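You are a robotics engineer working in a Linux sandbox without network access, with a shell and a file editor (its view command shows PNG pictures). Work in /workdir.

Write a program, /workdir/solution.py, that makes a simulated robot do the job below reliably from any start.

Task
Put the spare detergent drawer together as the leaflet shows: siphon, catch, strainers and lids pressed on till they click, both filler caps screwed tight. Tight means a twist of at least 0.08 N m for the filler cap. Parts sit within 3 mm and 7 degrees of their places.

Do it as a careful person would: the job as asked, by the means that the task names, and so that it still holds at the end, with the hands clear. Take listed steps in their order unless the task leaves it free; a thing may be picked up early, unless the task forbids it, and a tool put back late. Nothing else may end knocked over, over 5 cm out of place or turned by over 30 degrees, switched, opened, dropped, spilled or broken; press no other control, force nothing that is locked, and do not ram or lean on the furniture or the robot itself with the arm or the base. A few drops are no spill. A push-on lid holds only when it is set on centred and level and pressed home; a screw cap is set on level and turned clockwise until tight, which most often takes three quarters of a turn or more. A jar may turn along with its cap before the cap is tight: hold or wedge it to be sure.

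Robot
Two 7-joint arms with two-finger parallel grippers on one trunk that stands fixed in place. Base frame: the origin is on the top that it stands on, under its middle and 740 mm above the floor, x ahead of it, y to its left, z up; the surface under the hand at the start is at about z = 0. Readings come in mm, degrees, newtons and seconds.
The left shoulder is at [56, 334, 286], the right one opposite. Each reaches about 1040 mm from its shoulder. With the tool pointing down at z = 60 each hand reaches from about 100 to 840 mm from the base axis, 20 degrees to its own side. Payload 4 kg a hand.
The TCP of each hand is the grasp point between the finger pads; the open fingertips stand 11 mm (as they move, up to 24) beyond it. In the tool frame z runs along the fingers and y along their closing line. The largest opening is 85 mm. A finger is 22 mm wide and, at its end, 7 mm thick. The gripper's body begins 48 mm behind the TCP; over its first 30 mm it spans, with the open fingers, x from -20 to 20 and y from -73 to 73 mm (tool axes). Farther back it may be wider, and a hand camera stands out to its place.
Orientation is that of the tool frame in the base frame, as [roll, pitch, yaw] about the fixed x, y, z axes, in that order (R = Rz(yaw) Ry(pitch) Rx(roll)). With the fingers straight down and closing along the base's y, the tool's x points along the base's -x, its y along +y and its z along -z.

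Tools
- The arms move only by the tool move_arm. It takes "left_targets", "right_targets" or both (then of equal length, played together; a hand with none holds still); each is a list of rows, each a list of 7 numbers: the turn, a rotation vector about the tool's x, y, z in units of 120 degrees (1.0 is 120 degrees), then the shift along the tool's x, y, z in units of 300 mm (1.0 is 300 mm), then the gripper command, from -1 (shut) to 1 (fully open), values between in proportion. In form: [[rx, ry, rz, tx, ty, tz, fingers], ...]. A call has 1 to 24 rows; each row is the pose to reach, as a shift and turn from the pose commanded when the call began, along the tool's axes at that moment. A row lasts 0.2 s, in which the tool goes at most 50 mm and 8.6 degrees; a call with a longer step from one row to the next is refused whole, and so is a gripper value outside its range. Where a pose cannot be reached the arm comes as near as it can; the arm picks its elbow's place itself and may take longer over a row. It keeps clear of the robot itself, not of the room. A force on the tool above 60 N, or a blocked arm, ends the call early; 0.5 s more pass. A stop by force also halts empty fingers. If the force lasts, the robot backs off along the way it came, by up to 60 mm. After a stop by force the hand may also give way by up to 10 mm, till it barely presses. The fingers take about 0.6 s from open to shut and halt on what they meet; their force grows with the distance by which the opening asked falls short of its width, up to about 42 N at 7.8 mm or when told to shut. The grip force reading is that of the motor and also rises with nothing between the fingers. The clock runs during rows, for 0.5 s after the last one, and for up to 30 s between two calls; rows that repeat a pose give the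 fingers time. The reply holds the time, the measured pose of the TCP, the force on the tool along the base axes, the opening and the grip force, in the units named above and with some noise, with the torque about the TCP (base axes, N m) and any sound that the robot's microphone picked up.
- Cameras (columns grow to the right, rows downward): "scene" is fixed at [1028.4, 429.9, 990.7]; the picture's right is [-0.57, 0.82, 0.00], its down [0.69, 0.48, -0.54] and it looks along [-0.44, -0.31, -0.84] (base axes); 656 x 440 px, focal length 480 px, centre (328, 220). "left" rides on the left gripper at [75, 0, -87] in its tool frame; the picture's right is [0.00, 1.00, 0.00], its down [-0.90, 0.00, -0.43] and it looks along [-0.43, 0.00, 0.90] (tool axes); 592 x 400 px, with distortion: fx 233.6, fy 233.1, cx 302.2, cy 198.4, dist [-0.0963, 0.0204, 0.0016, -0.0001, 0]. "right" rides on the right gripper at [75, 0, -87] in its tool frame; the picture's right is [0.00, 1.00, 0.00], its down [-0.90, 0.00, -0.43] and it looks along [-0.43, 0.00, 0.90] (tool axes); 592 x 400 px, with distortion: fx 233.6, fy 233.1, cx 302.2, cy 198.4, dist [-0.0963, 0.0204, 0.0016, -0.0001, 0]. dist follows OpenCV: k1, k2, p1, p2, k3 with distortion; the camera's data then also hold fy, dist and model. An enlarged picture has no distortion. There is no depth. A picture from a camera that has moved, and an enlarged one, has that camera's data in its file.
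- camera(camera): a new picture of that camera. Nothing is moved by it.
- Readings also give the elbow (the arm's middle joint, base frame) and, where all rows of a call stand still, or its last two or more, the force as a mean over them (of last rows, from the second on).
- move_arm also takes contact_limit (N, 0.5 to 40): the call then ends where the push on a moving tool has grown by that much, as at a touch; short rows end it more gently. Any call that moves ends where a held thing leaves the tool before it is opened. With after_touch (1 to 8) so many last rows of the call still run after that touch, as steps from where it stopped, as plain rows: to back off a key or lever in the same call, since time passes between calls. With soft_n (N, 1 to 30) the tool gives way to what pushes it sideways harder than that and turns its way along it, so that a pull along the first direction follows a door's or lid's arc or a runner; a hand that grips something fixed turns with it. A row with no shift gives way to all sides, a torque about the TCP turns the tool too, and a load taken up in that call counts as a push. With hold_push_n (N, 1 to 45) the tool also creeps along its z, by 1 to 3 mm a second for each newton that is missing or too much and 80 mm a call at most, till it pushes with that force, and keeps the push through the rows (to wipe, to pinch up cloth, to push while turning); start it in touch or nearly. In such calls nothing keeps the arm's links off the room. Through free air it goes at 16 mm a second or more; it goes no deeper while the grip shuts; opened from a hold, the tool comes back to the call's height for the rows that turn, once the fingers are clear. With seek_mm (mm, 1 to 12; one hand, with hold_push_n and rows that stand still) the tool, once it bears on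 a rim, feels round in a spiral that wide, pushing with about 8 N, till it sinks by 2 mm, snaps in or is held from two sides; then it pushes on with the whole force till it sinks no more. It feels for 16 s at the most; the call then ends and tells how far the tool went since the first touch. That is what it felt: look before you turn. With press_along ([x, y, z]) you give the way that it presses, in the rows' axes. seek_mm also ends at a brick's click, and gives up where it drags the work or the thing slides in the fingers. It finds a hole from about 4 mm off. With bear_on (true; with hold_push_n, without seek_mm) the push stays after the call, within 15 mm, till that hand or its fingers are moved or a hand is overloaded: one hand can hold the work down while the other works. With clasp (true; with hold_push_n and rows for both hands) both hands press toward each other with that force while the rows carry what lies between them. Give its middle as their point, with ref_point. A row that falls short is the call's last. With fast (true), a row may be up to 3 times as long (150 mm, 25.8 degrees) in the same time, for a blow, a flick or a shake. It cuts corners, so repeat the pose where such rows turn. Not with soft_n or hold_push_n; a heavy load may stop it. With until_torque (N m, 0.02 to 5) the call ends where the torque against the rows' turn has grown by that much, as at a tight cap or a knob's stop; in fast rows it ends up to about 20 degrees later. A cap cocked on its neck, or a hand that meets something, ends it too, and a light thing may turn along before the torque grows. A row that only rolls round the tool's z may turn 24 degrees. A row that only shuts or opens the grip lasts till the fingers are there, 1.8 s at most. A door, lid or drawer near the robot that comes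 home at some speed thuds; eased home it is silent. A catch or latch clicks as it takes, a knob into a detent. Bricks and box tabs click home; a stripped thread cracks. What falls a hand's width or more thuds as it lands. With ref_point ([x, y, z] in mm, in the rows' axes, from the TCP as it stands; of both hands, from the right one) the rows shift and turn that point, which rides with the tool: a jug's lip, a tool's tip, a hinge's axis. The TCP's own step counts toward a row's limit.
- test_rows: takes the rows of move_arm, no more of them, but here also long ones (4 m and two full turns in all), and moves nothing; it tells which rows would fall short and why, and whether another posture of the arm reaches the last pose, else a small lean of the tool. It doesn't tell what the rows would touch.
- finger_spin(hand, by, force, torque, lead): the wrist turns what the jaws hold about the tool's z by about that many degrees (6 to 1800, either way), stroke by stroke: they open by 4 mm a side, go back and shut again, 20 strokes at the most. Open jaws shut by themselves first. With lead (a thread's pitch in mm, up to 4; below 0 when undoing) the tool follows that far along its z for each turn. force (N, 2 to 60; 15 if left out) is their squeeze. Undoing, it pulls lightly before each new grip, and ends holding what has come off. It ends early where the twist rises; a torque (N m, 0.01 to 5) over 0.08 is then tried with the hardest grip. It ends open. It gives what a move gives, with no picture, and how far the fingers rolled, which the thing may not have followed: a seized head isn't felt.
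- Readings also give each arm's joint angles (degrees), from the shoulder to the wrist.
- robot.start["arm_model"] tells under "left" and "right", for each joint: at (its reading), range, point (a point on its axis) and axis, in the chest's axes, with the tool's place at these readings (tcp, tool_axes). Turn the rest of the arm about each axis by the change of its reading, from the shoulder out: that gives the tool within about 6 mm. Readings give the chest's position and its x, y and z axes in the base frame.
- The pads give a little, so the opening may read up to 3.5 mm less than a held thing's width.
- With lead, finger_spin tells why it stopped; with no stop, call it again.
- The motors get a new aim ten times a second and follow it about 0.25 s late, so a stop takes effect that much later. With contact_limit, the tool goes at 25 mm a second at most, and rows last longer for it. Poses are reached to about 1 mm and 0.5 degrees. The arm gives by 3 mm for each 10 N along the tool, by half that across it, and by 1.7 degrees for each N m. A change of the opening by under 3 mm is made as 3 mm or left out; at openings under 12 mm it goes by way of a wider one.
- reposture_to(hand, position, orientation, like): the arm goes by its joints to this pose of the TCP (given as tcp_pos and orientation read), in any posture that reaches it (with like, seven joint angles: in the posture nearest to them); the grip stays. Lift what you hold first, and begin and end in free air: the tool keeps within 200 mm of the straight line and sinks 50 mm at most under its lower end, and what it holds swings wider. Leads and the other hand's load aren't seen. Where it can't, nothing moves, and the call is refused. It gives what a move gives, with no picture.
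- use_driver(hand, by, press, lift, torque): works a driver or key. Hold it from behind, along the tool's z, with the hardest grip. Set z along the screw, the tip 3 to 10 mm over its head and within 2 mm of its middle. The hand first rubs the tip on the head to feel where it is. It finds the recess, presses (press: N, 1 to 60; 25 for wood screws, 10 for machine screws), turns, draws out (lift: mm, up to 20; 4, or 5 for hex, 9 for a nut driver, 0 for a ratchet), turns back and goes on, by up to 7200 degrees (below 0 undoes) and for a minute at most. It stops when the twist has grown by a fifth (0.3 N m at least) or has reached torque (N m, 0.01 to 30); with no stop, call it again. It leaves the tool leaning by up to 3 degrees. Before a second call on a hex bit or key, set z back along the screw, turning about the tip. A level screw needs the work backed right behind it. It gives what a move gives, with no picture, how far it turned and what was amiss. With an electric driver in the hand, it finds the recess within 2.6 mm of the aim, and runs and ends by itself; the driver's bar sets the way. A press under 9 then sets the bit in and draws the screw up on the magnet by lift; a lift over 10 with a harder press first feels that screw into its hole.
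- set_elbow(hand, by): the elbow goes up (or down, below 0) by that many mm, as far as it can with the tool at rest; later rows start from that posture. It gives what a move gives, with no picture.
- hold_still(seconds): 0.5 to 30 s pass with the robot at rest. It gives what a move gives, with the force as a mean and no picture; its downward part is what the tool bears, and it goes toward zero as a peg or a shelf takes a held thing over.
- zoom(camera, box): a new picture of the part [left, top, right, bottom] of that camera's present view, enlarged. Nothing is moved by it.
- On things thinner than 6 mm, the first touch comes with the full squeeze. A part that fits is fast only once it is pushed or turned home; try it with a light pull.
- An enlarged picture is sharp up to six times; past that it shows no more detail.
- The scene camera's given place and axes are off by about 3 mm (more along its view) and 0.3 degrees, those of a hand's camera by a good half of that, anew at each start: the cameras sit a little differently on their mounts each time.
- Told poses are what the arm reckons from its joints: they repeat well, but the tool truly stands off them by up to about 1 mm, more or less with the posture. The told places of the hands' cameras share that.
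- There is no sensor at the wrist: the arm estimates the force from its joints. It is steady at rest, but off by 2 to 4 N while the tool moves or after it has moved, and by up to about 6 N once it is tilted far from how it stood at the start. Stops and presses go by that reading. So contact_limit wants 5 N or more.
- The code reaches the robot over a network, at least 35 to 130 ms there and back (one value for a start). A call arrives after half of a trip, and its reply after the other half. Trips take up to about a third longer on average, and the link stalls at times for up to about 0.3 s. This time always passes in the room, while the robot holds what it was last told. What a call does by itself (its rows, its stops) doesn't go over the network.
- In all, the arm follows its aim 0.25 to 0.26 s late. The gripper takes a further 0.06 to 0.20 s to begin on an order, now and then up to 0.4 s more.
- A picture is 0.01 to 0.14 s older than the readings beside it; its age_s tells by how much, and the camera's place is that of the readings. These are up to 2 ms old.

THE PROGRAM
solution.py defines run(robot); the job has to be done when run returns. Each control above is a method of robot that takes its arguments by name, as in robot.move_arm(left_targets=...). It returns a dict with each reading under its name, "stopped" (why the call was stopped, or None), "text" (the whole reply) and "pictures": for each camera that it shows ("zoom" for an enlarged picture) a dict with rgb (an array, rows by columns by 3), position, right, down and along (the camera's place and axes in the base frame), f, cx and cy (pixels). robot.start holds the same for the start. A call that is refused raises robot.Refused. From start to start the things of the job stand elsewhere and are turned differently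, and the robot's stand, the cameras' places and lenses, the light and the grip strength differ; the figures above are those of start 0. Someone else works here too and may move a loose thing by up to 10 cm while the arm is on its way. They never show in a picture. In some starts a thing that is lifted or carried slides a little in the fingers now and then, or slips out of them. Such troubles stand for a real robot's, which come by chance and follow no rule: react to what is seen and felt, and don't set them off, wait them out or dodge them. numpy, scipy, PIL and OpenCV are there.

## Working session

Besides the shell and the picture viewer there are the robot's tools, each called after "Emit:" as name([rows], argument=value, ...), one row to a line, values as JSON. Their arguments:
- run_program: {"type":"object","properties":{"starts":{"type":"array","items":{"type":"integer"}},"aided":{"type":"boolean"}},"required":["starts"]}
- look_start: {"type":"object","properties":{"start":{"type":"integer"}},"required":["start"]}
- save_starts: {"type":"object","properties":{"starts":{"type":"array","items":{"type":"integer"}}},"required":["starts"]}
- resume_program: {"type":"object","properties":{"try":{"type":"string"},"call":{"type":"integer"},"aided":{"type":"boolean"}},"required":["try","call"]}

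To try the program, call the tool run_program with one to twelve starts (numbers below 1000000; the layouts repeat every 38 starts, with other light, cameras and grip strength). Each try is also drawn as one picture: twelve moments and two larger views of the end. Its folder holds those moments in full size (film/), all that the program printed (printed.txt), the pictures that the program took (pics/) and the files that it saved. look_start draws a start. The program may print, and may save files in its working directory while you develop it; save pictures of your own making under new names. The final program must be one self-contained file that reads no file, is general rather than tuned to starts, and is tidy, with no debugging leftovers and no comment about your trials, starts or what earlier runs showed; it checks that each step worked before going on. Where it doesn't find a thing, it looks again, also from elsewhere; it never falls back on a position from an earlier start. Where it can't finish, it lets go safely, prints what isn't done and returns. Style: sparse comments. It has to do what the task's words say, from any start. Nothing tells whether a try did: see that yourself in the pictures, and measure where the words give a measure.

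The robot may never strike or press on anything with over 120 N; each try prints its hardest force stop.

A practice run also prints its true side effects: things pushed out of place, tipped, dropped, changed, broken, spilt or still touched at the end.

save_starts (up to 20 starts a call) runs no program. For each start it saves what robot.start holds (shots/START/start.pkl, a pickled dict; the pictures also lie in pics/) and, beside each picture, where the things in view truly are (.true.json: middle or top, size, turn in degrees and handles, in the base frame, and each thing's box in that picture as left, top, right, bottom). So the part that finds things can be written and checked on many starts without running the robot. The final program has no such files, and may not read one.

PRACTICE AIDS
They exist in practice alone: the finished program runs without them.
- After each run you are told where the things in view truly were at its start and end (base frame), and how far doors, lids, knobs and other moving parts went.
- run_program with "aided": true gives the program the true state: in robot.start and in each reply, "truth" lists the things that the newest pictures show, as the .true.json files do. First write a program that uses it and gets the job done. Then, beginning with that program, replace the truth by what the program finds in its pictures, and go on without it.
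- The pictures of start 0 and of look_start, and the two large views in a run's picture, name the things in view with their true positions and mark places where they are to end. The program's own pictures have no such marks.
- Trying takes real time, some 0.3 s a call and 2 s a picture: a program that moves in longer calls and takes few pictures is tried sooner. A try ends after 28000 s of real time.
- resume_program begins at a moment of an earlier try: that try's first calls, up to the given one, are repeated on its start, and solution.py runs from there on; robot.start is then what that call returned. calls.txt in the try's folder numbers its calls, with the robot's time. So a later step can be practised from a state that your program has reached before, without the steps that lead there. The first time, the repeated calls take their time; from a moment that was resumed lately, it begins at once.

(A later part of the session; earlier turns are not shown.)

Emit:
run_program(starts=[526,530,531,532,533,534,535,537,538,539,540,541])

```text
start 526: the program ran to its end; ended at 836 s after 617 calls; force stops 0; side effects: none; picture: runs/063_start526/film.png
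truly, at the start (base frame, mm): detergent drawer tray middle [395.0, -156.0, 23.0], turned -37.0 degrees; powder flap middle [61.0, 114.0, 32.0], turned 74.0 degrees; drawer front middle [440.0, -561.0, 37.0], turned 81.0 degrees; detergent tank middle [242.0, -100.0, 30.0], turned -48.0 degrees; softener tank middle [455.0, -366.0, 30.0], turned -36.0 degrees; siphon cap middle [551.0, -246.0, 11.0], turned 147.0 degrees; release catch middle [110.0, -246.0, 9.0], turned 21.0 degrees; strainer middle [210.0, -274.0, 9.0], turned 120.0 degrees; detergent tank lid middle [210.0, -17.0, 11.0], turned -40.0 degrees; filler cap middle [138.0, 32.0, 8.0], turned 111.0 degrees; strainer middle [298.0, -317.0, 9.0], turned 135.0 degrees; softener tank lid middle [697.0, -419.0, 11.0], turned 74.0 degrees; filler cap middle [379.0, -467.0, 8.0], turned -109.0 degrees; leaflet middle [565.0, 16.0, 133.0], turned -46.0 degrees; catch block middle [211.0, 112.0, 9.0], turned -45.0 degrees
truly, at the end (base frame, mm): detergent drawer tray middle [396.0, -150.0, 23.0], turned -43.0 degrees; powder flap middle [395.0, -152.0, 36.0], turned -43.0 degrees; drawer front middle [317.0, -234.0, 38.0], turned -43.0 degrees; detergent tank middle [360.0, -106.0, 34.0], turned -43.0 degrees; softener tank middle [425.0, -202.0, 34.0], turned -44.0 degrees; siphon cap middle [492.0, -130.0, 36.0], turned -179.0 degrees; release catch middle [463.0, -80.0, 45.0], turned 137.0 degrees; strainer middle [360.0, -106.0, 32.0], turned -58.0 degrees; detergent tank lid middle [360.0, -106.0, 69.0], turned -43.0 degrees; filler cap middle [360.0, -106.0, 78.0], turned -82.0 degrees; strainer middle [425.0, -202.0, 32.0], turned -89.0 degrees; softener tank lid middle [425.0, -202.0, 69.0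], turned 136.0 degrees; filler cap middle [425.0, -202.0, 78.0], turned 177.0 degrees; leaflet middle [565.0, 16.0, 133.0], turned -46.0 degrees; catch block middle [211.0, 112.0, 9.0], turned -45.0 degrees
The drawer is put together.

start 530: the program ran to its end; ended at 959 s after 688 calls; force stops 0; side effects: none; picture: runs/063_start530/film.png
truly, at the start (base frame, mm): detergent drawer tray middle [414.0, 278.0, 23.0], turned -137.0 degrees; powder flap middle [286.0, 399.0, 32.0], turned 70.0 degrees; drawer front middle [182.0, -83.0, 37.0], turned 107.0 degrees; detergent tank middle [615.0, 464.0, 30.0], turned 141.0 degrees; softener tank middle [207.0, 169.0, 30.0], turned -45.0 degrees; siphon cap middle [189.0, 380.0, 11.0], turned 31.0 degrees; release catch middle [553.0, 325.0, 9.0], turned -98.0 degrees; strainer middle [690.0, 286.0, 9.0], turned 97.0 degrees; detergent tank lid middle [431.0, 595.0, 11.0], turned -127.0 degrees; filler cap middle [425.0, 464.0, 8.0], turned -179.0 degrees; strainer middle [172.0, 291.0, 9.0], turned 59.0 degrees; softener tank lid middle [244.0, 40.0, 11.0], turned 52.0 degrees; filler cap middle [43.0, 196.0, 8.0], turned 145.0 degrees; leaflet middle [588.0, 20.0, 133.0], turned -138.0 degrees; catch block middle [677.0, 426.0, 9.0], turned -135.0 degrees
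truly, at the end (base frame, mm): detergent drawer tray middle [416.0, 273.0, 23.0], turned -142.0 degrees; powder flap middle [415.0, 274.0, 36.0], turned 38.0 degrees; drawer front middle [346.0, 364.0, 38.0], turned -142.0 degrees; detergent tank middle [465.0, 301.0, 34.0], turned -142.0 degrees; softener tank middle [360.0, 253.0, 34.0], turned -143.0 degrees; siphon cap middle [420.0, 175.0, 36.0], turned 61.0 degrees; release catch middle [475.0, 196.0, 45.0], turned 37.0 degrees; strainer middle [465.0, 301.0, 32.0], turned 37.0 degrees; detergent tank lid middle [465.0, 301.0, 69.0], turned -142.0 degrees; filler cap middle [465.0, 301.0, 78.0], turned 0.0 degrees; softener tank lid middle [360.0, 253.0, 69.0], turned 37.0 degrees; filler cap middle [360.0, 253.0, 78.0], turned -67.0 degrees; catch block middle [677.0, 426.0, 9.0], turned -135.0 degrees; leaflet middle [588.0, 20.0, 133.0], turned -138.0 degrees
The drawer is put together.

start 531: the program ran to its end; ended at 6197 s after 6211 calls; force stops 0; side effects: none; picture: runs/063_start531/film.png
truly, at the start (base frame, mm): detergent drawer tray middle [345.0, 191.0, 23.0], turned 90.0 degrees; powder flap middle [96.0, 212.0, 32.0], turned -163.0 degrees; drawer front middle [266.0, -70.0, 37.0], turned 18.0 degrees; detergent tank middle [327.0, 371.0, 30.0], turned -89.0 degrees; softener tank middle [18.0, -196.0, 30.0], turned -161.0 degrees; siphon cap middle [73.0, 86.0, 11.0], turned 126.0 degrees; release catch middle [379.0, 602.0, 9.0], turned -147.0 degrees; strainer middle [228.0, 442.0, 9.0], turned -77.0 degrees; filler cap middle [184.0, 245.0, 8.0], turned -84.0 degrees; strainer middle [191.0, -153.0, 9.0], turned 3.0 degrees; softener tank lid middle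 [376.0, -208.0, 11.0], turned 154.0 degrees; filler cap middle [186.0, 50.0, 8.0], turned -5.0 degrees; leaflet middle [591.0, 143.0, 133.0], turned -89.0 degrees; catch block middle [378.0, 480.0, 9.0], turned -90.0 degrees; dish brush middle [598.0, 680.0, 20.0], turned -82.0 degrees
truly, at the end (base frame, mm): detergent drawer tray middle [349.0, 198.0, 23.0], turned 90.0 degrees; powder flap middle [352.0, 198.0, 36.0], turned -90.0 degrees; drawer front middle [244.0, -33.0, 22.0], turned 26.0 degrees; detergent tank middle [342.0, 142.0, 34.0], turned -90.0 degrees; softener tank middle [366.0, 255.0, 34.0], turned 90.0 degrees; siphon cap middle [269.0, 253.0, 36.0], turned -150.0 degrees; release catch middle [252.0, 197.0, 45.0], turned -89.0 degrees; strainer middle [228.0, 442.0, 9.0], turned -77.0 degrees; filler cap middle [184.0, 245.0, 8.0], turned -84.0 degrees; softener tank lid middle [376.0, -208.0, 11.0], turned 154.0 degrees; filler cap middle [178.0, 54.0, 8.0], turned -4.0 degrees; catch block middle [378.0, 480.0, 9.0], turned -90.0 degrees; dish brush middle [598.0, 680.0, 20.0], turned -82.0 degrees; leaflet middle [591.0, 143.0, 133.0], turned -89.0 degrees
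Stopped: not found: strainer of the detergent tank.
Not done: strainer of the detergent tank, strainer of the softener tank, detergent lid, softener lid, filler cap of the detergent lid, filler cap of the softener lid, drawer front.

start 532: the program ran to its end; ended at 197 s after 155 calls; force stops 0; side effects: none; picture: runs/063_start532/film.png
truly, at the start (base frame, mm): detergent drawer tray middle [617.0, -39.0, 23.0], turned 86.0 degrees; powder flap middle [953.0, -120.0, 32.0], turned -59.0 degrees; drawer front middle [384.0, -24.0, 37.0], turned -155.0 degrees; detergent tank middle [531.0, 249.0, 30.0], turned -83.0 degrees; softener tank middle [374.0, 202.0, 30.0], turned 2.0 degrees; siphon cap middle [182.0, 31.0, 11.0], turned 170.0 degrees; release catch middle [776.0, 255.0, 9.0], turned 1.0 degrees; strainer middle [555.0, 150.0, 9.0], turned 96.0 degrees; detergent tank lid middle [802.0, 45.0, 11.0], turned 179.0 degrees; filler cap middle [492.0, 125.0, 8.0], turned 151.0 degrees; strainer middle [233.0, -135.0, 9.0], turned -132.0 degrees; softener tank lid middle [238.0, 270.0, 11.0], turned -99.0 degrees; filler cap middle [126.0, -85.0, 8.0], turned -115.0 degrees; leaflet middle [477.0, -305.0, 133.0], turned 179.0 degrees
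truly, at the end (base frame, mm): detergent drawer tray middle [617.0, -39.0, 23.0], turned 86.0 degrees; powder flap middle [1015.0, 231.0, 9.0], turned -138.0 degrees; drawer front middle [384.0, -24.0, 37.0], turned -155.0 degrees; detergent tank middle [531.0, 249.0, 30.0], turned -83.0 degrees; softener tank middle [374.0, 202.0, 30.0], turned 2.0 degrees; siphon cap middle [182.0, 31.0, 11.0], turned 170.0 degrees; release catch middle [776.0, 255.0, 9.0], turned 1.0 degrees; strainer middle [555.0, 150.0, 9.0], turned 96.0 degrees; detergent tank lid middle [802.0, 45.0, 11.0], turned 179.0 degrees; filler cap middle [492.0, 125.0, 8.0], turned 151.0 degrees; strainer middle [233.0, -135.0, 9.0], turned -132.0 degrees; softener tank lid middle [238.0, 270.0, 11.0], turned -99.0 degrees; filler cap middle [126.0, -85.0, 8.0], turned -115.0 degrees; catch block middle [880.0, -78.0, 9.0], turned 180.0 degrees; leaflet middle [477.0, -305.0, 133.0], turned 179.0 degrees
Stopped: neither hand can get at the powder flap.
Not done: powder flap, release catch, siphon cap, detergent tank, softener tank, strainer of the detergent tank, strainer of the softener tank, detergent lid, softener lid, filler cap of the detergent lid, filler cap of the softener lid, drawer front.

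start 533: the program ran to its end; ended at 983 s after 654 calls; force stops 0; side effects: none; picture: runs/063_start533/film.png
truly, at the start (base frame, mm): detergent drawer tray middle [331.0, -46.0, 23.0], turned -149.0 degrees; powder flap middle [137.0, 72.0, 32.0], turned 83.0 degrees; drawer front middle [494.0, -346.0, 37.0], turned -96.0 degrees; detergent tank middle [260.0, 309.0, 30.0], turned 81.0 degrees; softener tank middle [355.0, -248.0, 30.0], turned -80.0 degrees; siphon cap middle [314.0, -552.0, 11.0], turned -60.0 degrees; release catch middle [322.0, 210.0, 9.0], turned -87.0 degrees; strainer middle [573.0, 206.0, 9.0], turned -140.0 degrees; detergent tank lid middle [326.0, 137.0, 11.0], turned -92.0 degrees; filler cap middle [101.0, 195.0, 8.0], turned 105.0 degrees; strainer middle [155.0, -379.0, 9.0], turned 7.0 degrees; softener tank lid middle [283.0, -385.0, 11.0], turned -95.0 degrees; filler cap middle [405.0, -459.0, 8.0], turned -115.0 degrees; leaflet middle [651.0, -56.0, 133.0], turned -92.0 degrees; catch block middle [428.0, 230.0, 9.0], turned -90.0 degrees; dish brush middle [648.0, 430.0, 20.0], turned -82.0 degrees
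truly, at the end (base frame, mm): detergent drawer tray middle [334.0, -44.0, 23.0], turned -153.0 degrees; powder flap middle [332.0, -43.0, 36.0], turned 27.0 degrees; drawer front middle [282.0, 59.0, 38.0], turned -153.0 degrees; detergent tank middle [387.0, -26.0, 34.0], turned 26.0 degrees; softener tank middle [275.0, -54.0, 34.0], turned -154.0 degrees; siphon cap middle [320.0, -141.0, 36.0], turned 117.0 degrees; release catch middle [378.0, -131.0, 45.0], turned -154.0 degrees; strainer middle [387.0, -26.0, 32.0], turned 146.0 degrees; detergent tank lid middle [387.0, -26.0, 69.0], turned -154.0 degrees; filler cap middle [275.0, -54.0, 78.0], turned 36.0 degrees; softener tank lid middle [275.0, -54.0, 69.0], turned -154.0 degrees; filler cap middle [387.0, -26.0, 78.0], turned 140.0 degrees; catch block middle [428.0, 230.0, 9.0], turned -90.0 degrees; dish brush middle [648.0, 430.0, 20.0], turned -82.0 degrees; leaflet middle [651.0, -56.0, 133.0], turned -92.0 degrees
The drawer is put together.

start 534: the program ran to its end; ended at 929 s after 691 calls; force stops 0; side effects: none; picture: runs/063_start534/film.png
truly, at the start (base frame, mm): detergent drawer tray middle [318.0, -85.0, 23.0], turned -85.0 degrees; powder flap middle [420.0, 155.0, 32.0], turned 42.0 degrees; drawer front middle [550.0, -394.0, 37.0], turned -80.0 degrees; detergent tank middle [262.0, 55.0, 30.0], turned -88.0 degrees; softener tank middle [290.0, -235.0, 30.0], turned -83.0 degrees; siphon cap middle [76.0, -237.0, 11.0], turned 164.0 degrees; release catch middle [306.0, 319.0, 9.0], turned -21.0 degrees; strainer middle [479.0, 242.0, 9.0], turned 21.0 degrees; detergent tank lid middle [235.0, 148.0, 11.0], turned -100.0 degrees; filler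 cap middle [534.0, 309.0, 8.0], turned 108.0 degrees; strainer middle [319.0, -389.0, 9.0], turned -69.0 degrees; softener tank lid middle [222.0, -515.0, 11.0], turned 59.0 degrees; filler cap middle [184.0, -376.0, 8.0], turned 18.0 degrees; catch block middle [428.0, 230.0, 9.0], turned -90.0 degrees; leaflet middle [609.0, -47.0, 133.0], turned -100.0 degrees; dish brush middle [648.0, 430.0, 20.0], turned -82.0 degrees
truly, at the end (base frame, mm): detergent drawer tray middle [329.0, -105.0, 23.0], turned -100.0 degrees; powder flap middle [327.0, -104.0, 36.0], turned 80.0 degrees; drawer front middle [215.0, -85.0, 38.0], turned -100.0 degrees; detergent tank middle [346.0, -50.0, 34.0], turned -100.0 degrees; softener tank middle [302.0, -157.0, 34.0], turned -100.0 degrees; siphon cap middle [398.0, -174.0, 36.0], turned -174.0 degrees; release catch middle [425.0, -121.0, 45.0], turned 81.0 degrees; strainer middle [346.0, -50.0, 32.0], turned 80.0 degrees; detergent tank lid middle [346.0, -50.0, 69.0], turned -100.0 degrees; filler cap middle [346.0, -50.0, 78.0], turned -115.0 degrees; softener tank lid middle [302.0, -157.0, 69.0], turned -101.0 degrees; filler cap middle [302.0, -157.0, 78.0], turned -157.0 degrees; leaflet middle [609.0, -47.0, 133.0], turned -100.0 degrees; catch block middle [428.0, 230.0, 9.0], turned -90.0 degrees
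The drawer is put together.

start 535: the program ran to its end; ended at 776 s after 610 calls; force stops 0; side effects: none; picture: runs/063_start535/film.png
truly, at the start (base frame, mm): detergent drawer tray middle [299.0, 71.0, 23.0], turned -91.0 degrees; powder flap middle [273.0, 439.0, 32.0], turned -28.0 degrees; drawer front middle [443.0, -126.0, 37.0], turned -91.0 degrees; detergent tank middle [325.0, 245.0, 30.0], turned -114.0 degrees; softener tank middle [356.0, -163.0, 30.0], turned 17.0 degrees; siphon cap middle [224.0, -89.0, 11.0], turned -156.0 degrees; release catch middle [493.0, 320.0, 9.0], turned -21.0 degrees; strainer middle [288.0, 365.0, 9.0], turned -110.0 degrees; detergent tank lid middle [128.0, 144.0, 11.0], turned 167.0 degrees; filler cap middle [485.0, 220.0, 8.0], turned -94.0 degrees; strainer middle [124.0, -131.0, 9.0], turned -99.0 degrees; softener tank lid middle [382.0, -373.0, 11.0], turned 166.0 degrees; filler cap middle [231.0, -216.0, 8.0], turned -36.0 degrees; catch block middle [428.0, 380.0, 9.0], turned -90.0 degrees; leaflet middle [650.0, 45.0, 133.0], turned -90.0 degrees; dish brush middle [648.0, 580.0, 20.0], turned -82.0 degrees
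truly, at the end (base frame, mm): detergent drawer tray middle [305.0, 65.0, 23.0], turned -99.0 degrees; powder flap middle [302.0, 66.0, 36.0], turned -99.0 degrees; drawer front middle [191.0, 84.0, 38.0], turned -99.0 degrees; detergent tank middle [321.0, 120.0, 34.0], turned -99.0 degrees; softener tank middle [278.0, 13.0, 34.0], turned 80.0 degrees; siphon cap middle [375.0, -3.0, 36.0], turned 6.0 degrees; release catch middle [400.0, 50.0, 45.0], turned 82.0 degrees; strainer middle [321.0, 120.0, 32.0], turned 172.0 degrees; detergent tank lid middle [321.0, 120.0, 69.0], turned 81.0 degrees; filler cap middle [321.0, 120.0, 78.0], turned 122.0 degrees; softener tank lid middle [278.0, 13.0, 69.0], turned -100.0 degrees; filler cap middle [278.0, 13.0, 78.0], turned 119.0 degrees; catch block middle [428.0, 380.0, 9.0], turned -90.0 degrees; leaflet middle [650.0, 45.0, 133.0], turned -90.0 degrees; dish brush middle [648.0, 580.0, 20.0], turned -82.0 degrees
The drawer is put together.

start 537: the program ran to its end; ended at 1022 s after 752 calls; force stops 0; side effects: none; picture: runs/063_start537/film.png
truly, at the start (base frame, mm): detergent drawer tray middle [385.0, -205.0, 23.0], turned 124.0 degrees; powder flap middle [388.0, 20.0, 32.0], turned -122.0 degrees; drawer front middle [439.0, -464.0, 37.0], turned 47.0 degrees; detergent tank middle [79.0, -154.0, 30.0], turned -136.0 degrees; softener tank middle [562.0, -318.0, 30.0], turned 26.0 degrees; siphon cap middle [738.0, -456.0, 11.0], turned -165.0 degrees; release catch middle [333.0, -30.0, 9.0], turned -141.0 degrees; strainer middle [88.0, 83.0, 9.0], turned 144.0 degrees; detergent tank lid middle [233.0, -8.0, 11.0], turned -38.0 degrees; filler cap middle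 [91.0, -9.0, 8.0], turned 113.0 degrees; strainer middle [512.0, -496.0, 9.0], turned 57.0 degrees; softener tank lid middle [281.0, -431.0, 11.0], turned 32.0 degrees; filler cap middle [585.0, -463.0, 8.0], turned -9.0 degrees; leaflet middle [666.0, -59.0, 133.0], turned -39.0 degrees; catch block middle [211.0, 112.0, 9.0], turned -45.0 degrees
truly, at the end (base frame, mm): detergent drawer tray middle [383.0, -195.0, 23.0], turned 118.0 degrees; powder flap middle [385.0, -194.0, 36.0], turned -62.0 degrees; drawer front middle [485.0, -142.0, 38.0], turned 118.0 degrees; detergent tank middle [402.0, -249.0, 34.0], turned -62.0 degrees; softener tank middle [372.0, -137.0, 34.0], turned 117.0 degrees; siphon cap middle [286.0, -182.0, 36.0], turned 20.0 degrees; release catch middle [297.0, -240.0, 45.0], turned -62.0 degrees; detergent tank lid middle [402.0, -249.0, 69.0], turned -62.0 degrees; filler cap middle [372.0, -137.0, 78.0], turned 5.0 degrees; strainer middle [402.0, -249.0, 32.0], turned 176.0 degrees; softener tank lid middle [372.0, -137.0, 69.0], turned 117.0 degrees; filler cap middle [402.0, -249.0, 78.0], turned -164.0 degrees; leaflet middle [666.0, -59.0, 133.0], turned -39.0 degrees; catch block middle [211.0, 112.0, 9.0], turned -45.0 degrees; dish brush middle [225.0, 409.0, 20.0], turned -37.0 degrees
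The drawer is put together.

start 538: the program ran to its end; ended at 826 s after 619 calls; force stops 0; side effects: none; picture: runs/063_start538/film.png
truly, at the start (base frame, mm): detergent drawer tray middle [291.0, -128.0, 23.0], turned -84.0 degrees; powder flap middle [228.0, 283.0, 32.0], turned 46.0 degrees; drawer front middle [386.0, -348.0, 37.0], turned -78.0 degrees; detergent tank middle [354.0, 67.0, 30.0], turned 64.0 degrees; softener tank middle [106.0, -585.0, 30.0], turned 131.0 degrees; siphon cap middle [285.0, -553.0, 11.0], turned -134.0 degrees; release catch middle [407.0, 299.0, 9.0], turned 39.0 degrees; detergent tank lid middle [101.0, 153.0, 11.0], turned 128.0 degrees; filler cap middle [449.0, 240.0, 8.0], turned -99.0 degrees; strainer middle [484.0, -186.0, 9.0], turned -110.0 degrees; softener tank lid middle [181.0, -435.0, 11.0], turned 59.0 degrees; filler cap middle [375.0, -484.0, 8.0], turned 55.0 degrees; catch block middle [378.0, 180.0, 9.0], turned -90.0 degrees; leaflet middle [614.0, -84.0, 133.0], turned -89.0 degrees; dish brush middle [598.0, 380.0, 20.0], turned -82.0 degrees
truly, at the end (base frame, mm): detergent drawer tray middle [304.0, -126.0, 23.0], turned -96.0 degrees; powder flap middle [301.0, -127.0, 36.0], turned -96.0 degrees; drawer front middle [189.0, -114.0, 38.0], turned -96.0 degrees; detergent tank middle [317.0, -71.0, 34.0], turned 84.0 degrees; softener tank middle [280.0, -181.0, 34.0], turned -97.0 degrees; siphon cap middle [377.0, -191.0, 36.0], turned -108.0 degrees; release catch middle [400.0, -137.0, 45.0], turned 84.0 degrees; detergent tank lid middle [317.0, -71.0, 69.0], turned 84.0 degrees; filler cap middle [317.0, -71.0, 78.0], turned -16.0 degrees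; strainer middle [317.0, -71.0, 32.0], turned 174.0 degrees; softener tank lid middle [280.0, -181.0, 69.0], turned 83.0 degrees; filler cap middle [280.0, -181.0, 78.0], turned -72.0 degrees; catch block middle [378.0, 180.0, 9.0], turned -90.0 degrees; leaflet middle [614.0, -84.0, 133.0], turned -89.0 degrees
The drawer is put together.

start 539: the program ran to its end; ended at 882 s after 644 calls; force stops 0; side effects: none; picture: runs/063_start539/film.png
truly, at the start (base frame, mm): detergent drawer tray middle [339.0, -47.0, 23.0], turned -99.0 degrees; powder flap middle [168.0, 341.0, 32.0], turned -155.0 degrees; drawer front middle [386.0, -360.0, 37.0], turned 179.0 degrees; detergent tank middle [286.0, 115.0, 30.0], turned -86.0 degrees; softener tank middle [410.0, -487.0, 30.0], turned -101.0 degrees; siphon cap middle [419.0, -277.0, 11.0], turned 81.0 degrees; release catch middle [402.0, 395.0, 9.0], turned -175.0 degrees; strainer middle [427.0, 186.0, 9.0], turned -171.0 degrees; detergent tank lid middle [65.0, 117.0, 11.0], turned -92.0 degrees; filler cap middle [271.0, 208.0, 8.0], turned 86.0 degrees; strainer middle [205.0, -203.0, 9.0], turned -142.0 degrees; softener tank lid middle [142.0, -447.0, 11.0], turned -64.0 degrees; filler cap middle [351.0, -187.0, 8.0], turned 164.0 degrees; leaflet middle [588.0, -23.0, 133.0], turned -92.0 degrees; dish brush middle [598.0, 480.0, 20.0], turned -82.0 degrees; catch block middle [378.0, 280.0, 9.0], turned -90.0 degrees
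truly, at the end (base frame, mm): detergent drawer tray middle [350.0, -53.0, 23.0], turned -104.0 degrees; powder flap middle [348.0, -53.0, 36.0], turned -104.0 degrees; drawer front middle [238.0, -25.0, 38.0], turned -104.0 degrees; detergent tank middle [371.0, 0.0, 34.0], turned -104.0 degrees; softener tank middle [319.0, -103.0, 34.0], turned -105.0 degrees; siphon cap middle [414.0, -127.0, 36.0], turned -14.0 degrees; release catch middle [445.0, -76.0, 45.0], turned 75.0 degrees; strainer middle [371.0, 0.0, 32.0], turned -88.0 degrees; detergent tank lid middle [371.0, 0.0, 69.0], turned 76.0 degrees; filler cap middle [371.0, 0.0, 78.0], turned -123.0 degrees; softener tank lid middle [319.0, -103.0, 69.0], turned 75.0 degrees; filler cap middle [319.0, -103.0, 78.0], turned -16.0 degrees; leaflet middle [588.0, -23.0, 133.0], turned -92.0 degrees; catch block middle [378.0, 280.0, 9.0], turned -90.0 degrees; dish brush middle [598.0, 480.0, 20.0], turned -82.0 degrees
The drawer is put together.

start 540: the program ran to its end; ended at 800 s after 614 calls; force stops 0; side effects: none; picture: runs/063_start540/film.png
truly, at the start (base frame, mm): detergent drawer tray middle [365.0, -5.0, 23.0], turned -108.0 degrees; powder flap middle [133.0, 403.0, 32.0], turned 17.0 degrees; drawer front middle [443.0, -227.0, 37.0], turned 64.0 degrees; detergent tank middle [288.0, 158.0, 30.0], turned -95.0 degrees; softener tank middle [161.0, 2.0, 30.0], turned -161.0 degrees; siphon cap middle [177.0, -189.0, 11.0], turned -153.0 degrees; release catch middle [488.0, 174.0, 9.0], turned 4.0 degrees; strainer middle [542.0, 347.0, 9.0], turned -102.0 degrees; detergent tank lid middle [416.0, 251.0, 11.0], turned -87.0 degrees; filler cap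 middle [241.0, 255.0, 8.0], turned 147.0 degrees; strainer middle [292.0, -201.0, 9.0], turned 86.0 degrees; softener tank lid middle [246.0, -320.0, 11.0], turned 103.0 degrees; filler cap middle [381.0, -421.0, 8.0], turned 156.0 degrees; catch block middle [428.0, 330.0, 9.0], turned -90.0 degrees; leaflet middle [652.0, -4.0, 133.0], turned -84.0 degrees; dish brush middle [648.0, 530.0, 20.0], turned -82.0 degrees
truly, at the end (base frame, mm): detergent drawer tray middle [370.0, -10.0, 23.0], turned -116.0 degrees; powder flap middle [368.0, -9.0, 36.0], turned 64.0 degrees; drawer front middle [266.0, 42.0, 38.0], turned -116.0 degrees; detergent tank middle [401.0, 38.0, 34.0], turned -116.0 degrees; softener tank middle [329.0, -52.0, 34.0], turned 63.0 degrees; siphon cap middle [417.0, -95.0, 36.0], turned 153.0 degrees; release catch middle [457.0, -52.0, 45.0], turned 63.0 degrees; strainer middle [401.0, 38.0, 32.0], turned 80.0 degrees; detergent tank lid middle [401.0, 38.0, 69.0], turned -116.0 degrees; filler cap middle [401.0, 38.0, 78.0], turned -104.0 degrees; softener tank lid middle [329.0, -52.0, 69.0], turned 63.0 degrees; filler cap middle [329.0, -52.0, 78.0], turned 23.0 degrees; catch block middle [428.0, 330.0, 9.0], turned -90.0 degrees; leaflet middle [652.0, -4.0, 133.0], turned -84.0 degrees
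The drawer is put together.

start 541: the program ran to its end; ended at 852 s after 607 calls; force stops 0; side effects: none; picture: runs/063_start541/film.png
truly, at the start (base frame, mm): detergent drawer tray middle [310.0, -96.0, 23.0], turned 101.0 degrees; powder flap middle [449.0, 110.0, 32.0], turned 114.0 degrees; drawer front middle [462.0, -397.0, 37.0], turned 107.0 degrees; detergent tank middle [294.0, 52.0, 30.0], turned -87.0 degrees; softener tank middle [322.0, -269.0, 30.0], turned -89.0 degrees; siphon cap middle [16.0, -415.0, 11.0], turned 102.0 degrees; release catch middle [365.0, 177.0, 9.0], turned 122.0 degrees; strainer middle [491.0, 205.0, 9.0], turned 78.0 degrees; detergent tank lid middle [199.0, 177.0, 11.0], turned -106.0 degrees; filler cap middle [486.0, -25.0, 8.0], turned -109.0 degrees; strainer middle [473.0, -206.0, 9.0], turned -46.0 degrees; softener tank lid middle [241.0, -358.0, 11.0], turned 75.0 degrees; filler cap middle [360.0, -423.0, 8.0], turned -12.0 degrees; catch block middle [428.0, 230.0, 9.0], turned -90.0 degrees; leaflet middle [647.0, -87.0, 133.0], turned -86.0 degrees; plastic cup middle [648.0, -720.0, 50.0], turned -90.0 degrees
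truly, at the end (base frame, mm): detergent drawer tray middle [316.0, -95.0, 23.0], turned 91.0 degrees; powder flap middle [317.0, -96.0, 36.0], turned 91.0 degrees; drawer front middle [431.0, -92.0, 38.0], turned 91.0 degrees; detergent tank middle [309.0, -152.0, 34.0], turned -89.0 degrees; softener tank middle [333.0, -39.0, 34.0], turned -89.0 degrees; siphon cap middle [234.0, -41.0, 36.0], turned -88.0 degrees; release catch middle [219.0, -98.0, 45.0], turned -89.0 degrees; strainer middle [333.0, -39.0, 32.0], turned 106.0 degrees; detergent tank lid middle [309.0, -152.0, 69.0], turned -89.0 degrees; filler cap middle [333.0, -39.0, 78.0], turned 27.0 degrees; strainer middle [309.0, -152.0, 32.0], turned 106.0 degrees; softener tank lid middle [333.0, -39.0, 69.0], turned 91.0 degrees; filler cap middle [309.0, -152.0, 78.0], turned -146.0 degrees; leaflet middle [647.0, -87.0, 133.0], turned -86.0 degrees; dish brush middle [648.0, 430.0, 20.0], turned -82.0 degrees; catch block middle [428.0, 230.0, 9.0], turned -90.0 degrees
The drawer is put together.
```

```bash
cd /workdir; ./trb 063 2>&1 | cut -c1-160 | head -70; echo; cut -c1-170 runs/063_start532/log.txt | head -90
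```

```text
== 063_start526  835.7 cpu 87.1185
== 063_start530  958.7 cpu 117.306
 796.4 left hand did not arrive: stopped in row 5 (left hand): the force on the tool changed by as much as was
 807.0 left hand did not arrive: stopped in row 6 (left hand): the force on the tool changed by as much as was
 850.5 drawer front has slipped from the right hand
 939.9 left hand did not arrive: stopped in row 6 (left hand): the force on the tool changed by as much as was
== 063_start531 6191.1 cpu 2872.97
 109.8 left hand did not arrive: stopped in row 1 (left hand): the force on the tool changed by as much as was
 376.9 strainer detergent tank has slipped from the left hand
1051.8 right hand did not arrive: stopped in row 2 (right hand): the force on the tool changed by as much as w
1314.2 TROUBLE not found: strainer detergent tank
1364.6 right hand has no free way
1586.5 TROUBLE not found: strainer detergent tank
2070.1 TROUBLE not found: strainer detergent tank
2312.9 TROUBLE not found: strainer detergent tank
2763.0 left hand has no free way
2787.0 left hand has no free way
2788.3 left hand has no free way
2789.7 left hand has no free way
2790.9 left hand has no free way
2792.2 left hand has no free way
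2793.5 left hand has no free way
2794.8 left hand has no free way
2798.5 left hand has no free way
2799.8 left hand has no free way
2801.0 left hand has no free way
2802.4 left hand has no free way
2803.6 left hand has no free way
2803.6 TROUBLE not found: strainer detergent tank
3134.4 TROUBLE not found: strainer detergent tank
3324.1 TROUBLE not found: strainer detergent tank
3519.1 left hand has no free way
3543.6 TROUBLE not found: strainer detergent tank
3775.4 TROUBLE not found: strainer detergent tank
3995.8 TROUBLE not found: strainer detergent tank
4179.0 left hand has no free way
4241.3 TROUBLE not found: strainer detergent tank
4455.1 TROUBLE not found: strainer detergent tank
4687.8 TROUBLE not found: strainer detergent tank
4917.4 TROUBLE not found: strainer detergent tank
5109.0 left hand has no free way
5175.0 TROUBLE not found: strainer detergent tank
5437.6 TROUBLE not found: strainer detergent tank
5930.1 left hand has no free way
6191.1 TROUBLE not found: strainer detergent tank
== 063_start532  193.4 cpu 127.862
 62.7 powder flap has slipped from the right hand
 68.2 TROUBLE neither hand can get at the powder flap
 74.3 TROUBLE neither hand can get at the powder flap
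 86.1 TROUBLE neither hand can get at the powder flap
 98.7 TROUBLE neither hand can get at the powder flap
 108.7 TROUBLE neither hand can get at the powder flap
 119.7 TROUBLE neither hand can get at the powder flap
 131.2 TROUBLE neither hand can get at the powder flap
 142.4 TROUBLE neither hand can get at the powder flap
 154.2 TROUBLE neither hand can get at the powder flap
 164.8 TROUBLE neither hand can get at the powder flap
 179.8 TROUBLE neither hand can get at the powder flap
 193.4 TROUBLE neither hand can get at the powder flap
== 063_start533  982.9 cpu 107.751
 560.7 filler cap detergent lid has slipped from the right hand
 608.6 filler cap detergent lid does not sit in the fingers as it should
== 063_start534  928.6 cpu 139.840
 171.3 siphon cap has slipped from the left hand
== 063_start535  776.4 cpu 91.0519
== 063_start537 1022.2 cpu 209.262
 290.4 right hand has no free way
 344.9 strainer detergent tank has slipped from the right hand
 397.9 left hand has no free way
 500.6 strainer softener tank has slipped from the left hand

   0.0 #0 survey
   5.2 #11 search
   5.2    scan left release cat:0.78 detergent t:0.82 softener ta:0.78 strainer of:0.46 detergent l:0.58 softener li:0.41 filler cap :0.55 drawer fron:0.64
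   5.2    scan right block:0.76 powder flap:0.61 strainer of:0.51
   5.2 #58 search
  31.0    scan right
  33.8    scan right
  37.5    scan left siphon cap:0.88 filler cap :0.59
  37.5   fit1 check_ends tray s=0.55 n=9.66 d=[2. -3.3 0. ] r=[0. -0.  0.3]
  37.5   fit2 check_ends tray s=0.47 n=9.91 d=[0.7 -3.4 0. ] r=[0. -0.  0.3]
  37.5   fit3 check_ends s=0.74 n=1.42 d=[0. 0.1 0. ] r=[0. 0. 0.]
  37.5   fit4 check_ends s=0.28 n=2.00 d=[0. 0. -0.] r=[0. 0. 0.]
  37.5 #76 take powder flap cost 9 right
  45.1    scan right powder flap:+0.66 d=[-2.6 -2.   0. ] a=0
  49.7    fit5 low s=0.65 w=0.65 d=[0.6 0.1 0. ]
  55.2   fit6 check_load powder flap s=0.61 n=0.34 d=[-0. -0.2 0. ] r=[0.4 -0.2 0.2]
  55.2   fit7 check_load powder flap s=0.61 n=0.35 d=[-0.3 -0.3 2.2] r=[1. -0.3 0.2]
  55.2 #88 insert powder flap
  62.7   #90 reposture_to stopped (right hand): the held thing left the tool {'heard': 'thud'}
  62.7   TROUBLE the powder flap has slipped from the right hand
  62.7 #90 recover powder flap
  62.7 #90 search
  68.2    scan right powder flap:0.68
  68.2 #95 work_free powder flap
  68.2   TROUBLE neither hand can get at the powder flap
  68.2 #95 recover powder flap
  68.2 #95 search
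  74.3    scan right powder flap:0.64
  74.3 #100 work_free powder flap
  74.3   TROUBLE neither hand can get at the powder flap
  74.3 #100 recover powder flap
  74.3 #100 search
  86.1    scan left powder flap:0.62
  86.1 #105 work_free powder flap
  86.1   TROUBLE neither hand can get at the powder flap
  86.1 #105 recover powder flap
  86.1 #105 search
  86.1 #105 make_way right
  98.7    scan left powder flap:0.59
  98.7 #111 work_free powder flap
  98.7   TROUBLE neither hand can get at the powder flap
  98.7 #111 recover powder flap
  98.7 #111 search
 108.7    scan left powder flap:0.57
 108.7 #115 work_free powder flap
 108.7   TROUBLE neither hand can get at the powder flap
 108.7 #115 recover powder flap
 108.7 #115 search
 119.7    scan left powder flap:0.58
 119.7 #120 work_free powder flap
 119.7   TROUBLE neither hand can get at the powder flap
 119.7 #120 recover powder flap
 119.7 #120 search
 131.2    scan left powder flap:0.57
 131.2 #125 work_free powder flap
 131.2   TROUBLE neither hand can get at the powder flap
 131.2 #125 recover powder flap
 131.2 #125 search
 142.4    scan left powder flap:0.57
 142.4 #129 work_free powder flap
 142.4   TROUBLE neither hand can get at the powder flap
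 142.4 #129 recover powder flap
 142.4 #129 search
 154.2    scan left powder flap:0.58
 154.2 #133 work_free powder flap
 154.2   TROUBLE neither hand can get at the powder flap
 154.2 #133 recover powder flap
 154.2 #133 search
 164.8    scan left powder flap:0.57
 164.8 #139 work_free powder flap
 164.8   TROUBLE neither hand can get at the powder flap
 164.8 #139 recover powder flap
 164.8 #139 search
 175.9    scan left
 179.8    scan right powder flap:0.62
 179.8 #147 work_free powder flap
 179.8   TROUBLE neither hand can get at the powder flap
 179.8 #147 recover powder flap
 179.8 #147 search
 190.5    scan left
 193.4    scan left powder flap:0.61
 193.4 #155 work_free powder flap
 193.4   TROUBLE neither hand can get at the powder flap
 193.4 #155 withdraw
 193.4 cpu 127.862217701
```

View /workdir/runs/063_start532/film.png

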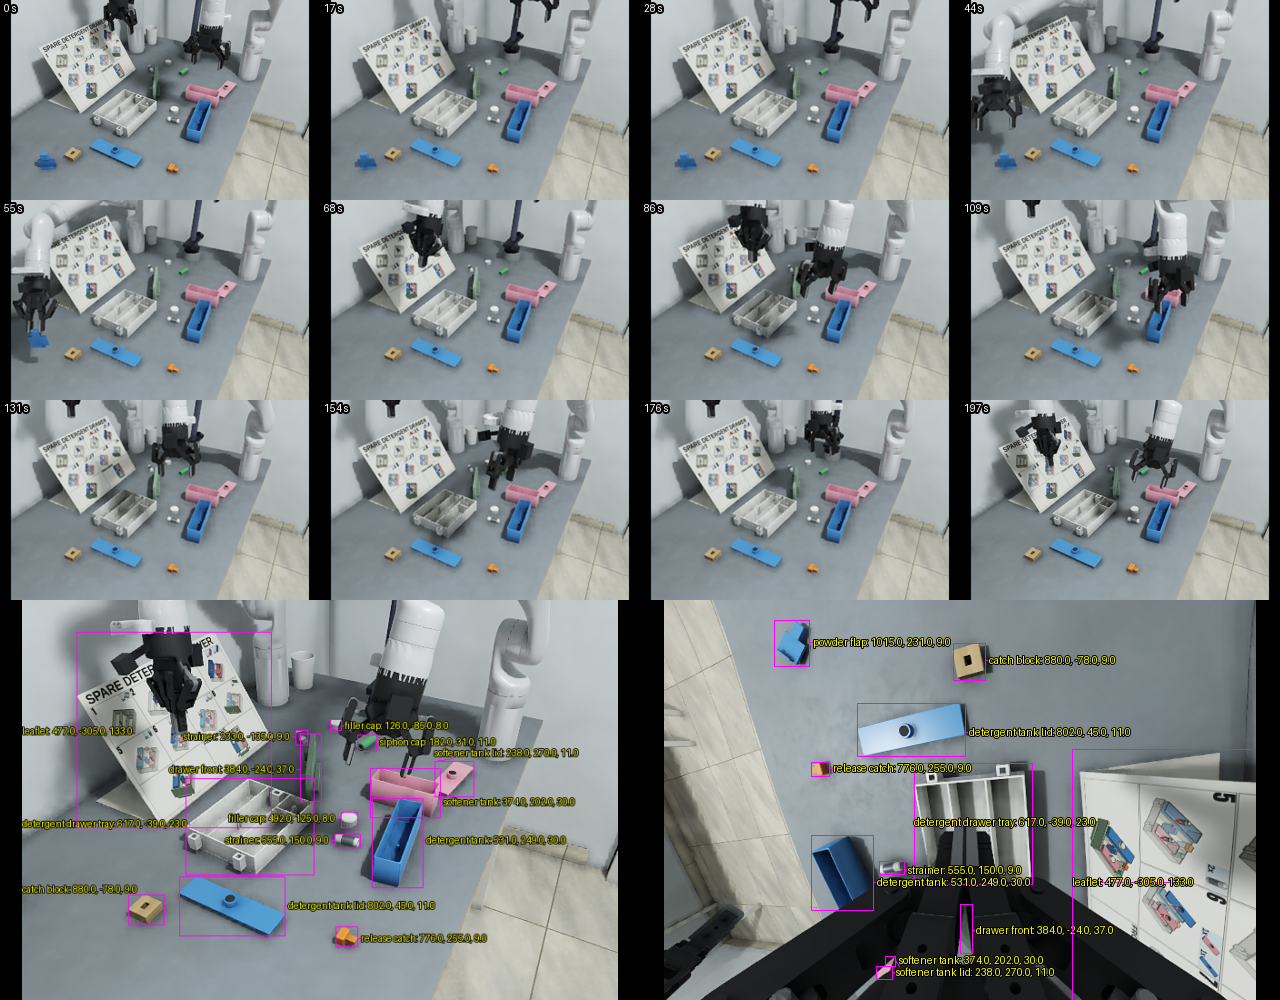

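```bash
cd /workdir && sed -n 86,92p runs/063_start532/calls.txt; awk '$1>345 && $1<470' runs/063_start531/log.txt | cut -c1-150 | head -60; grep -E "get_out|pour|put_aside|work_free" runs/063_start531/log.txt | head -20
```

```text
86 53.3 s move_arm
87 55.2 s move_arm
88 55.2 s zoom
89 58.0 s reposture_to
90 62.7 s reposture_to
91 68.2 s reposture_to
92 68.2 s zoom
 356.2    scan left strainer of:+0.52 d=[-2.1 -1.2  0.1] a=0
 362.6    fit66 low s=0.65 w=0.49 d=[-0.1 -0.1  0.1]
 367.5   fit67 check_load strainer of th s=0.52 n=0.84 d=[0.4 0. 0. ] r=[-0.  0.4 0.3]
 367.5   fit68 check_load strainer of th s=0.55 n=0.81 d=[0.3 -0.1 0.3] r=[-0.1 0.8 0.6]
 367.5 #293 set_down strainer of the detergent tank cost 16 left
 376.9   #295 reposture_to stopped (left hand): the held thing left the tool {'heard': 'thud, thud'}
 376.9   TROUBLE the strainer of the detergent tank has slipped from the left hand
 376.9 #295 recover strainer of the detergent tank
 376.9 #295 search
 380.4    scan left strainer of:0.63
 380.4 #316 work_free strainer of the detergent tank
 380.4 #316 make_way left
 399.8    scan right strainer of:+0.56 d=[0.3 0.1 0. ] a=0
 420.9   #339 hold=8 off [258.9   0.6  26.4] F [-3.2 -2.1  7.4] M [-0.06, 0.04, 0.09] o 0.0
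 422.1    scan right strainer of:+0.40 d=[ 0.7  0.  -0. ] a=0
 422.1 #360 work_free strainer of the detergent tank
 436.5    scan right strainer of:+0.44 d=[0.1 0.1 0. ] a=0
 457.0   #382 hold=8 off [260.3  -0.1  26.5] F [-1.  -2.1  7.5] M [-0.02, 0.05, 0.04] o 0.0
 458.4    scan right strainer of:+0.40 d=[ 0.2  0.  -0. ] a=0
 458.4 #402 work_free strainer of the detergent tank
 380.4 #316 work_free strainer of the detergent tank
 422.1 #360 work_free strainer of the detergent tank
 458.4 #402 work_free strainer of the detergent tank
 495.4 #442 work_free strainer of the detergent tank
 530.7 #484 work_free strainer of the detergent tank
 566.1 #526 work_free strainer of the detergent tank
 600.9 #568 work_free strainer of the detergent tank
 635.9 #610 work_free strainer of the detergent tank
 670.3 #652 work_free strainer of the detergent tank
 704.6 #694 work_free strainer of the detergent tank
 739.1 #736 work_free strainer of the detergent tank
 774.1 #780 work_free strainer of the detergent tank
 808.1 #821 work_free strainer of the detergent tank
 842.2 #864 work_free strainer of the detergent tank
 875.9 #907 work_free strainer of the detergent tank
 910.2 #946 work_free strainer of the detergent tank
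 943.8 #985 work_free strainer of the detergent tank
 978.2 #1028 work_free strainer of the detergent tank
1052.9 #1097 work_free strainer of the detergent tank
2548.5 #2683 get_out strainer of the detergent tank tray
```

View /workdir/runs/063_start531/film.png

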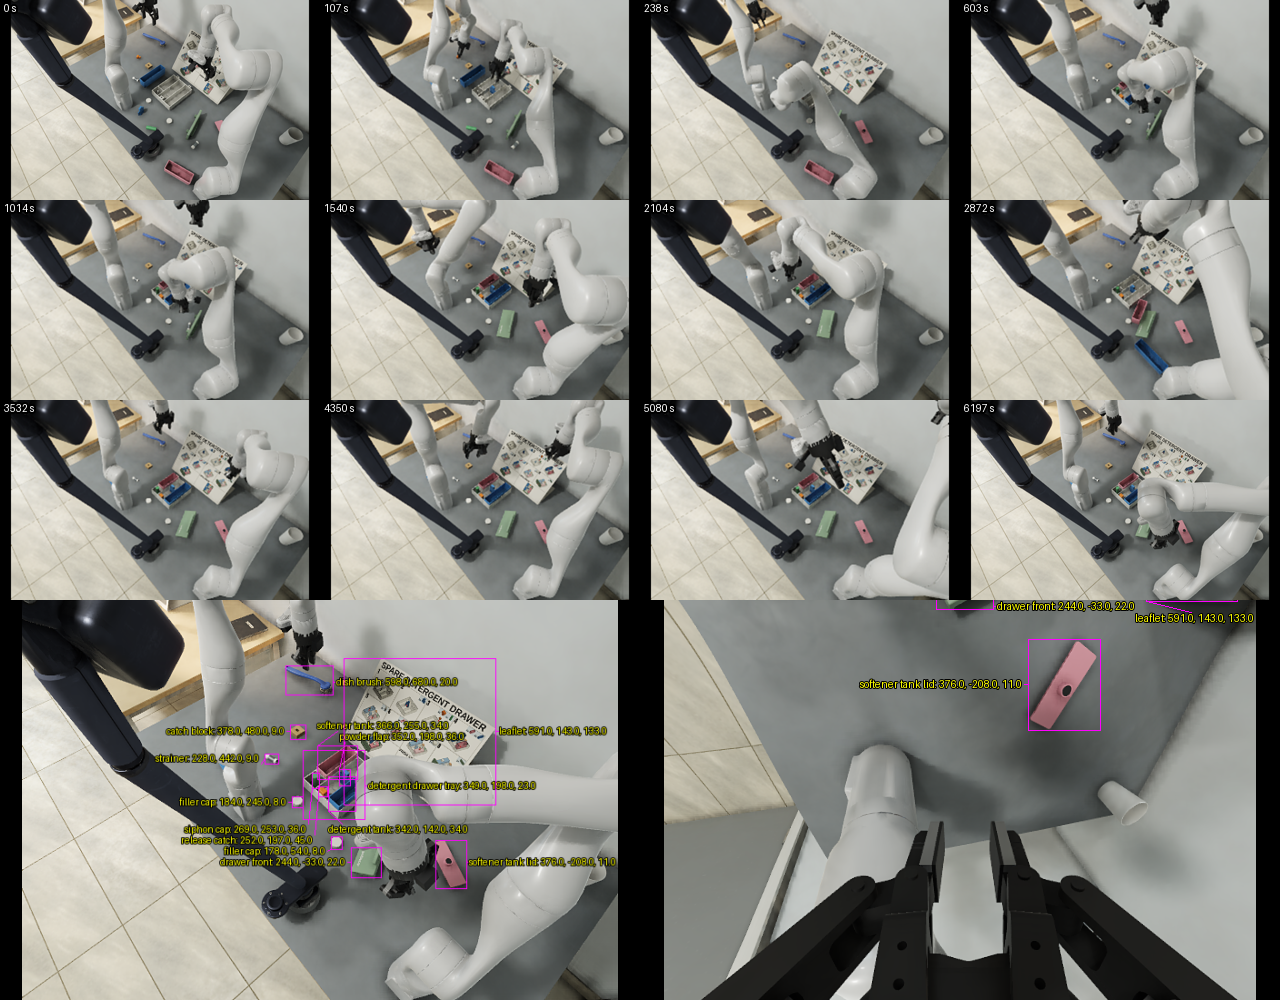

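```bash
cd /workdir && cat > /tmp/a1.py <<'E'
exec(open('/workdir/dev/replay.py').read())
R='runs/063_start531'
job=state(R+'/state0316.pkl')
p=next(p for p in job.parts if not p.fast); print(p.name,p.middle,'\n',p.T)
f=job.parts[-1]; print(f.name,f.middle,'\n',f.T, p.shape.boxes.at(p.T).gap(f.shape.boxes.at(f.T)))
pl=Planner(job.room,p); tw=job.roomier_place(p,pl); print(tw[:3],np.degrees(tw[3:]))
zs=sorted(picmap(R)); ims=[]
for a in (300,312,325,331,343,352,1040,1100):
    n=next(z for z in zs if z>=a); ims.append(pic(R,n)['rgb'][:,:,::-1].copy()); cv2.putText(ims[-1],str(n),(5,30),0,1,(0,255,255),2)
sheet([cv2.resize(i,(592,400)) for i in ims],4,.75)
E
OPENBLAS_NUM_THREADS=1 python3 /tmp/a1.py; awk '$1>=316 && $1<=345' runs/063_start531/calls.txt | grep -v zoom;  awk '$1>975 && $1<1100' runs/063_start531/log.txt | cut -c1-150
```

```text
strainer of the detergent tank [244.1 -55.3   9. ] 
 [[ -0.6  -0.    0.8 224.1]
 [  0.8  -0.    0.6 -68.6]
 [  0.    1.    0.    9. ]
 [  0.    0.    0.    1. ]]
drawer front [265.5 -70.9  37. ] 
 [[  1.   -0.3   0.  263.7]
 [  0.3   1.    0.  -65.3]
 [ -0.   -0.    1.   -0. ]
 [  0.    0.    0.    1. ]] [0.1]
[25.  43.3  0. ] [0. 0. 0.]
317 395.9 s reposture_to
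318 398.6 s reposture_to
319 399.8 s move_arm
337 415.3 s move_arm
338 417.7 s move_arm
339 420.9 s move_arm
340 422.1 s move_arm
 976.9   #1008 hold=8 off [264.4   0.9  26.3] F [-2.5 -4.   8.6] M [0.04, 0.15, 0.14] o 0.0
 978.2    scan right strainer of:+0.37 d=[ 0.3 -0.  -0. ] a=0
 978.2 #1028 work_free strainer of the detergent tank
 990.9    scan right strainer of:+0.44 d=[ 0.1 -0.   0. ] a=0
1010.5   #1051 hold=8 off [264.5   0.7  26.4] F [-3.5 -2.9  8.4] M [-0.05, -0.07, 0.15] o 0.0
1011.9    scan right strainer of:+0.38 d=[ 0.2  0.4 -0. ] a=0
1011.9 #1072 take strainer of the detergent tank cost 50 right
1034.1    scan right strainer of:+0.43 d=[ 0. -0.  0.] a=0
1047.0    fit69 low s=0.58 w=0.35 d=[0.1 0.1 0.1]
1051.8   TROUBLE the right hand did not arrive: stopped in row 2 (right hand): the force on the tool changed by as much as was asked; the commanded po
1051.8 #1096 recover strainer of the detergent tank
1052.9 #1097 work_free strainer of the detergent tank
1065.8    scan right strainer of:LOST
1065.8 #1115 search
1077.4    scan right
1077.4 #1126 make_way right
1087.8 #1127 make_way left
1089.0 #1128 make_way right
1094.2    scan left
1094.2 #1148 make_way left
```

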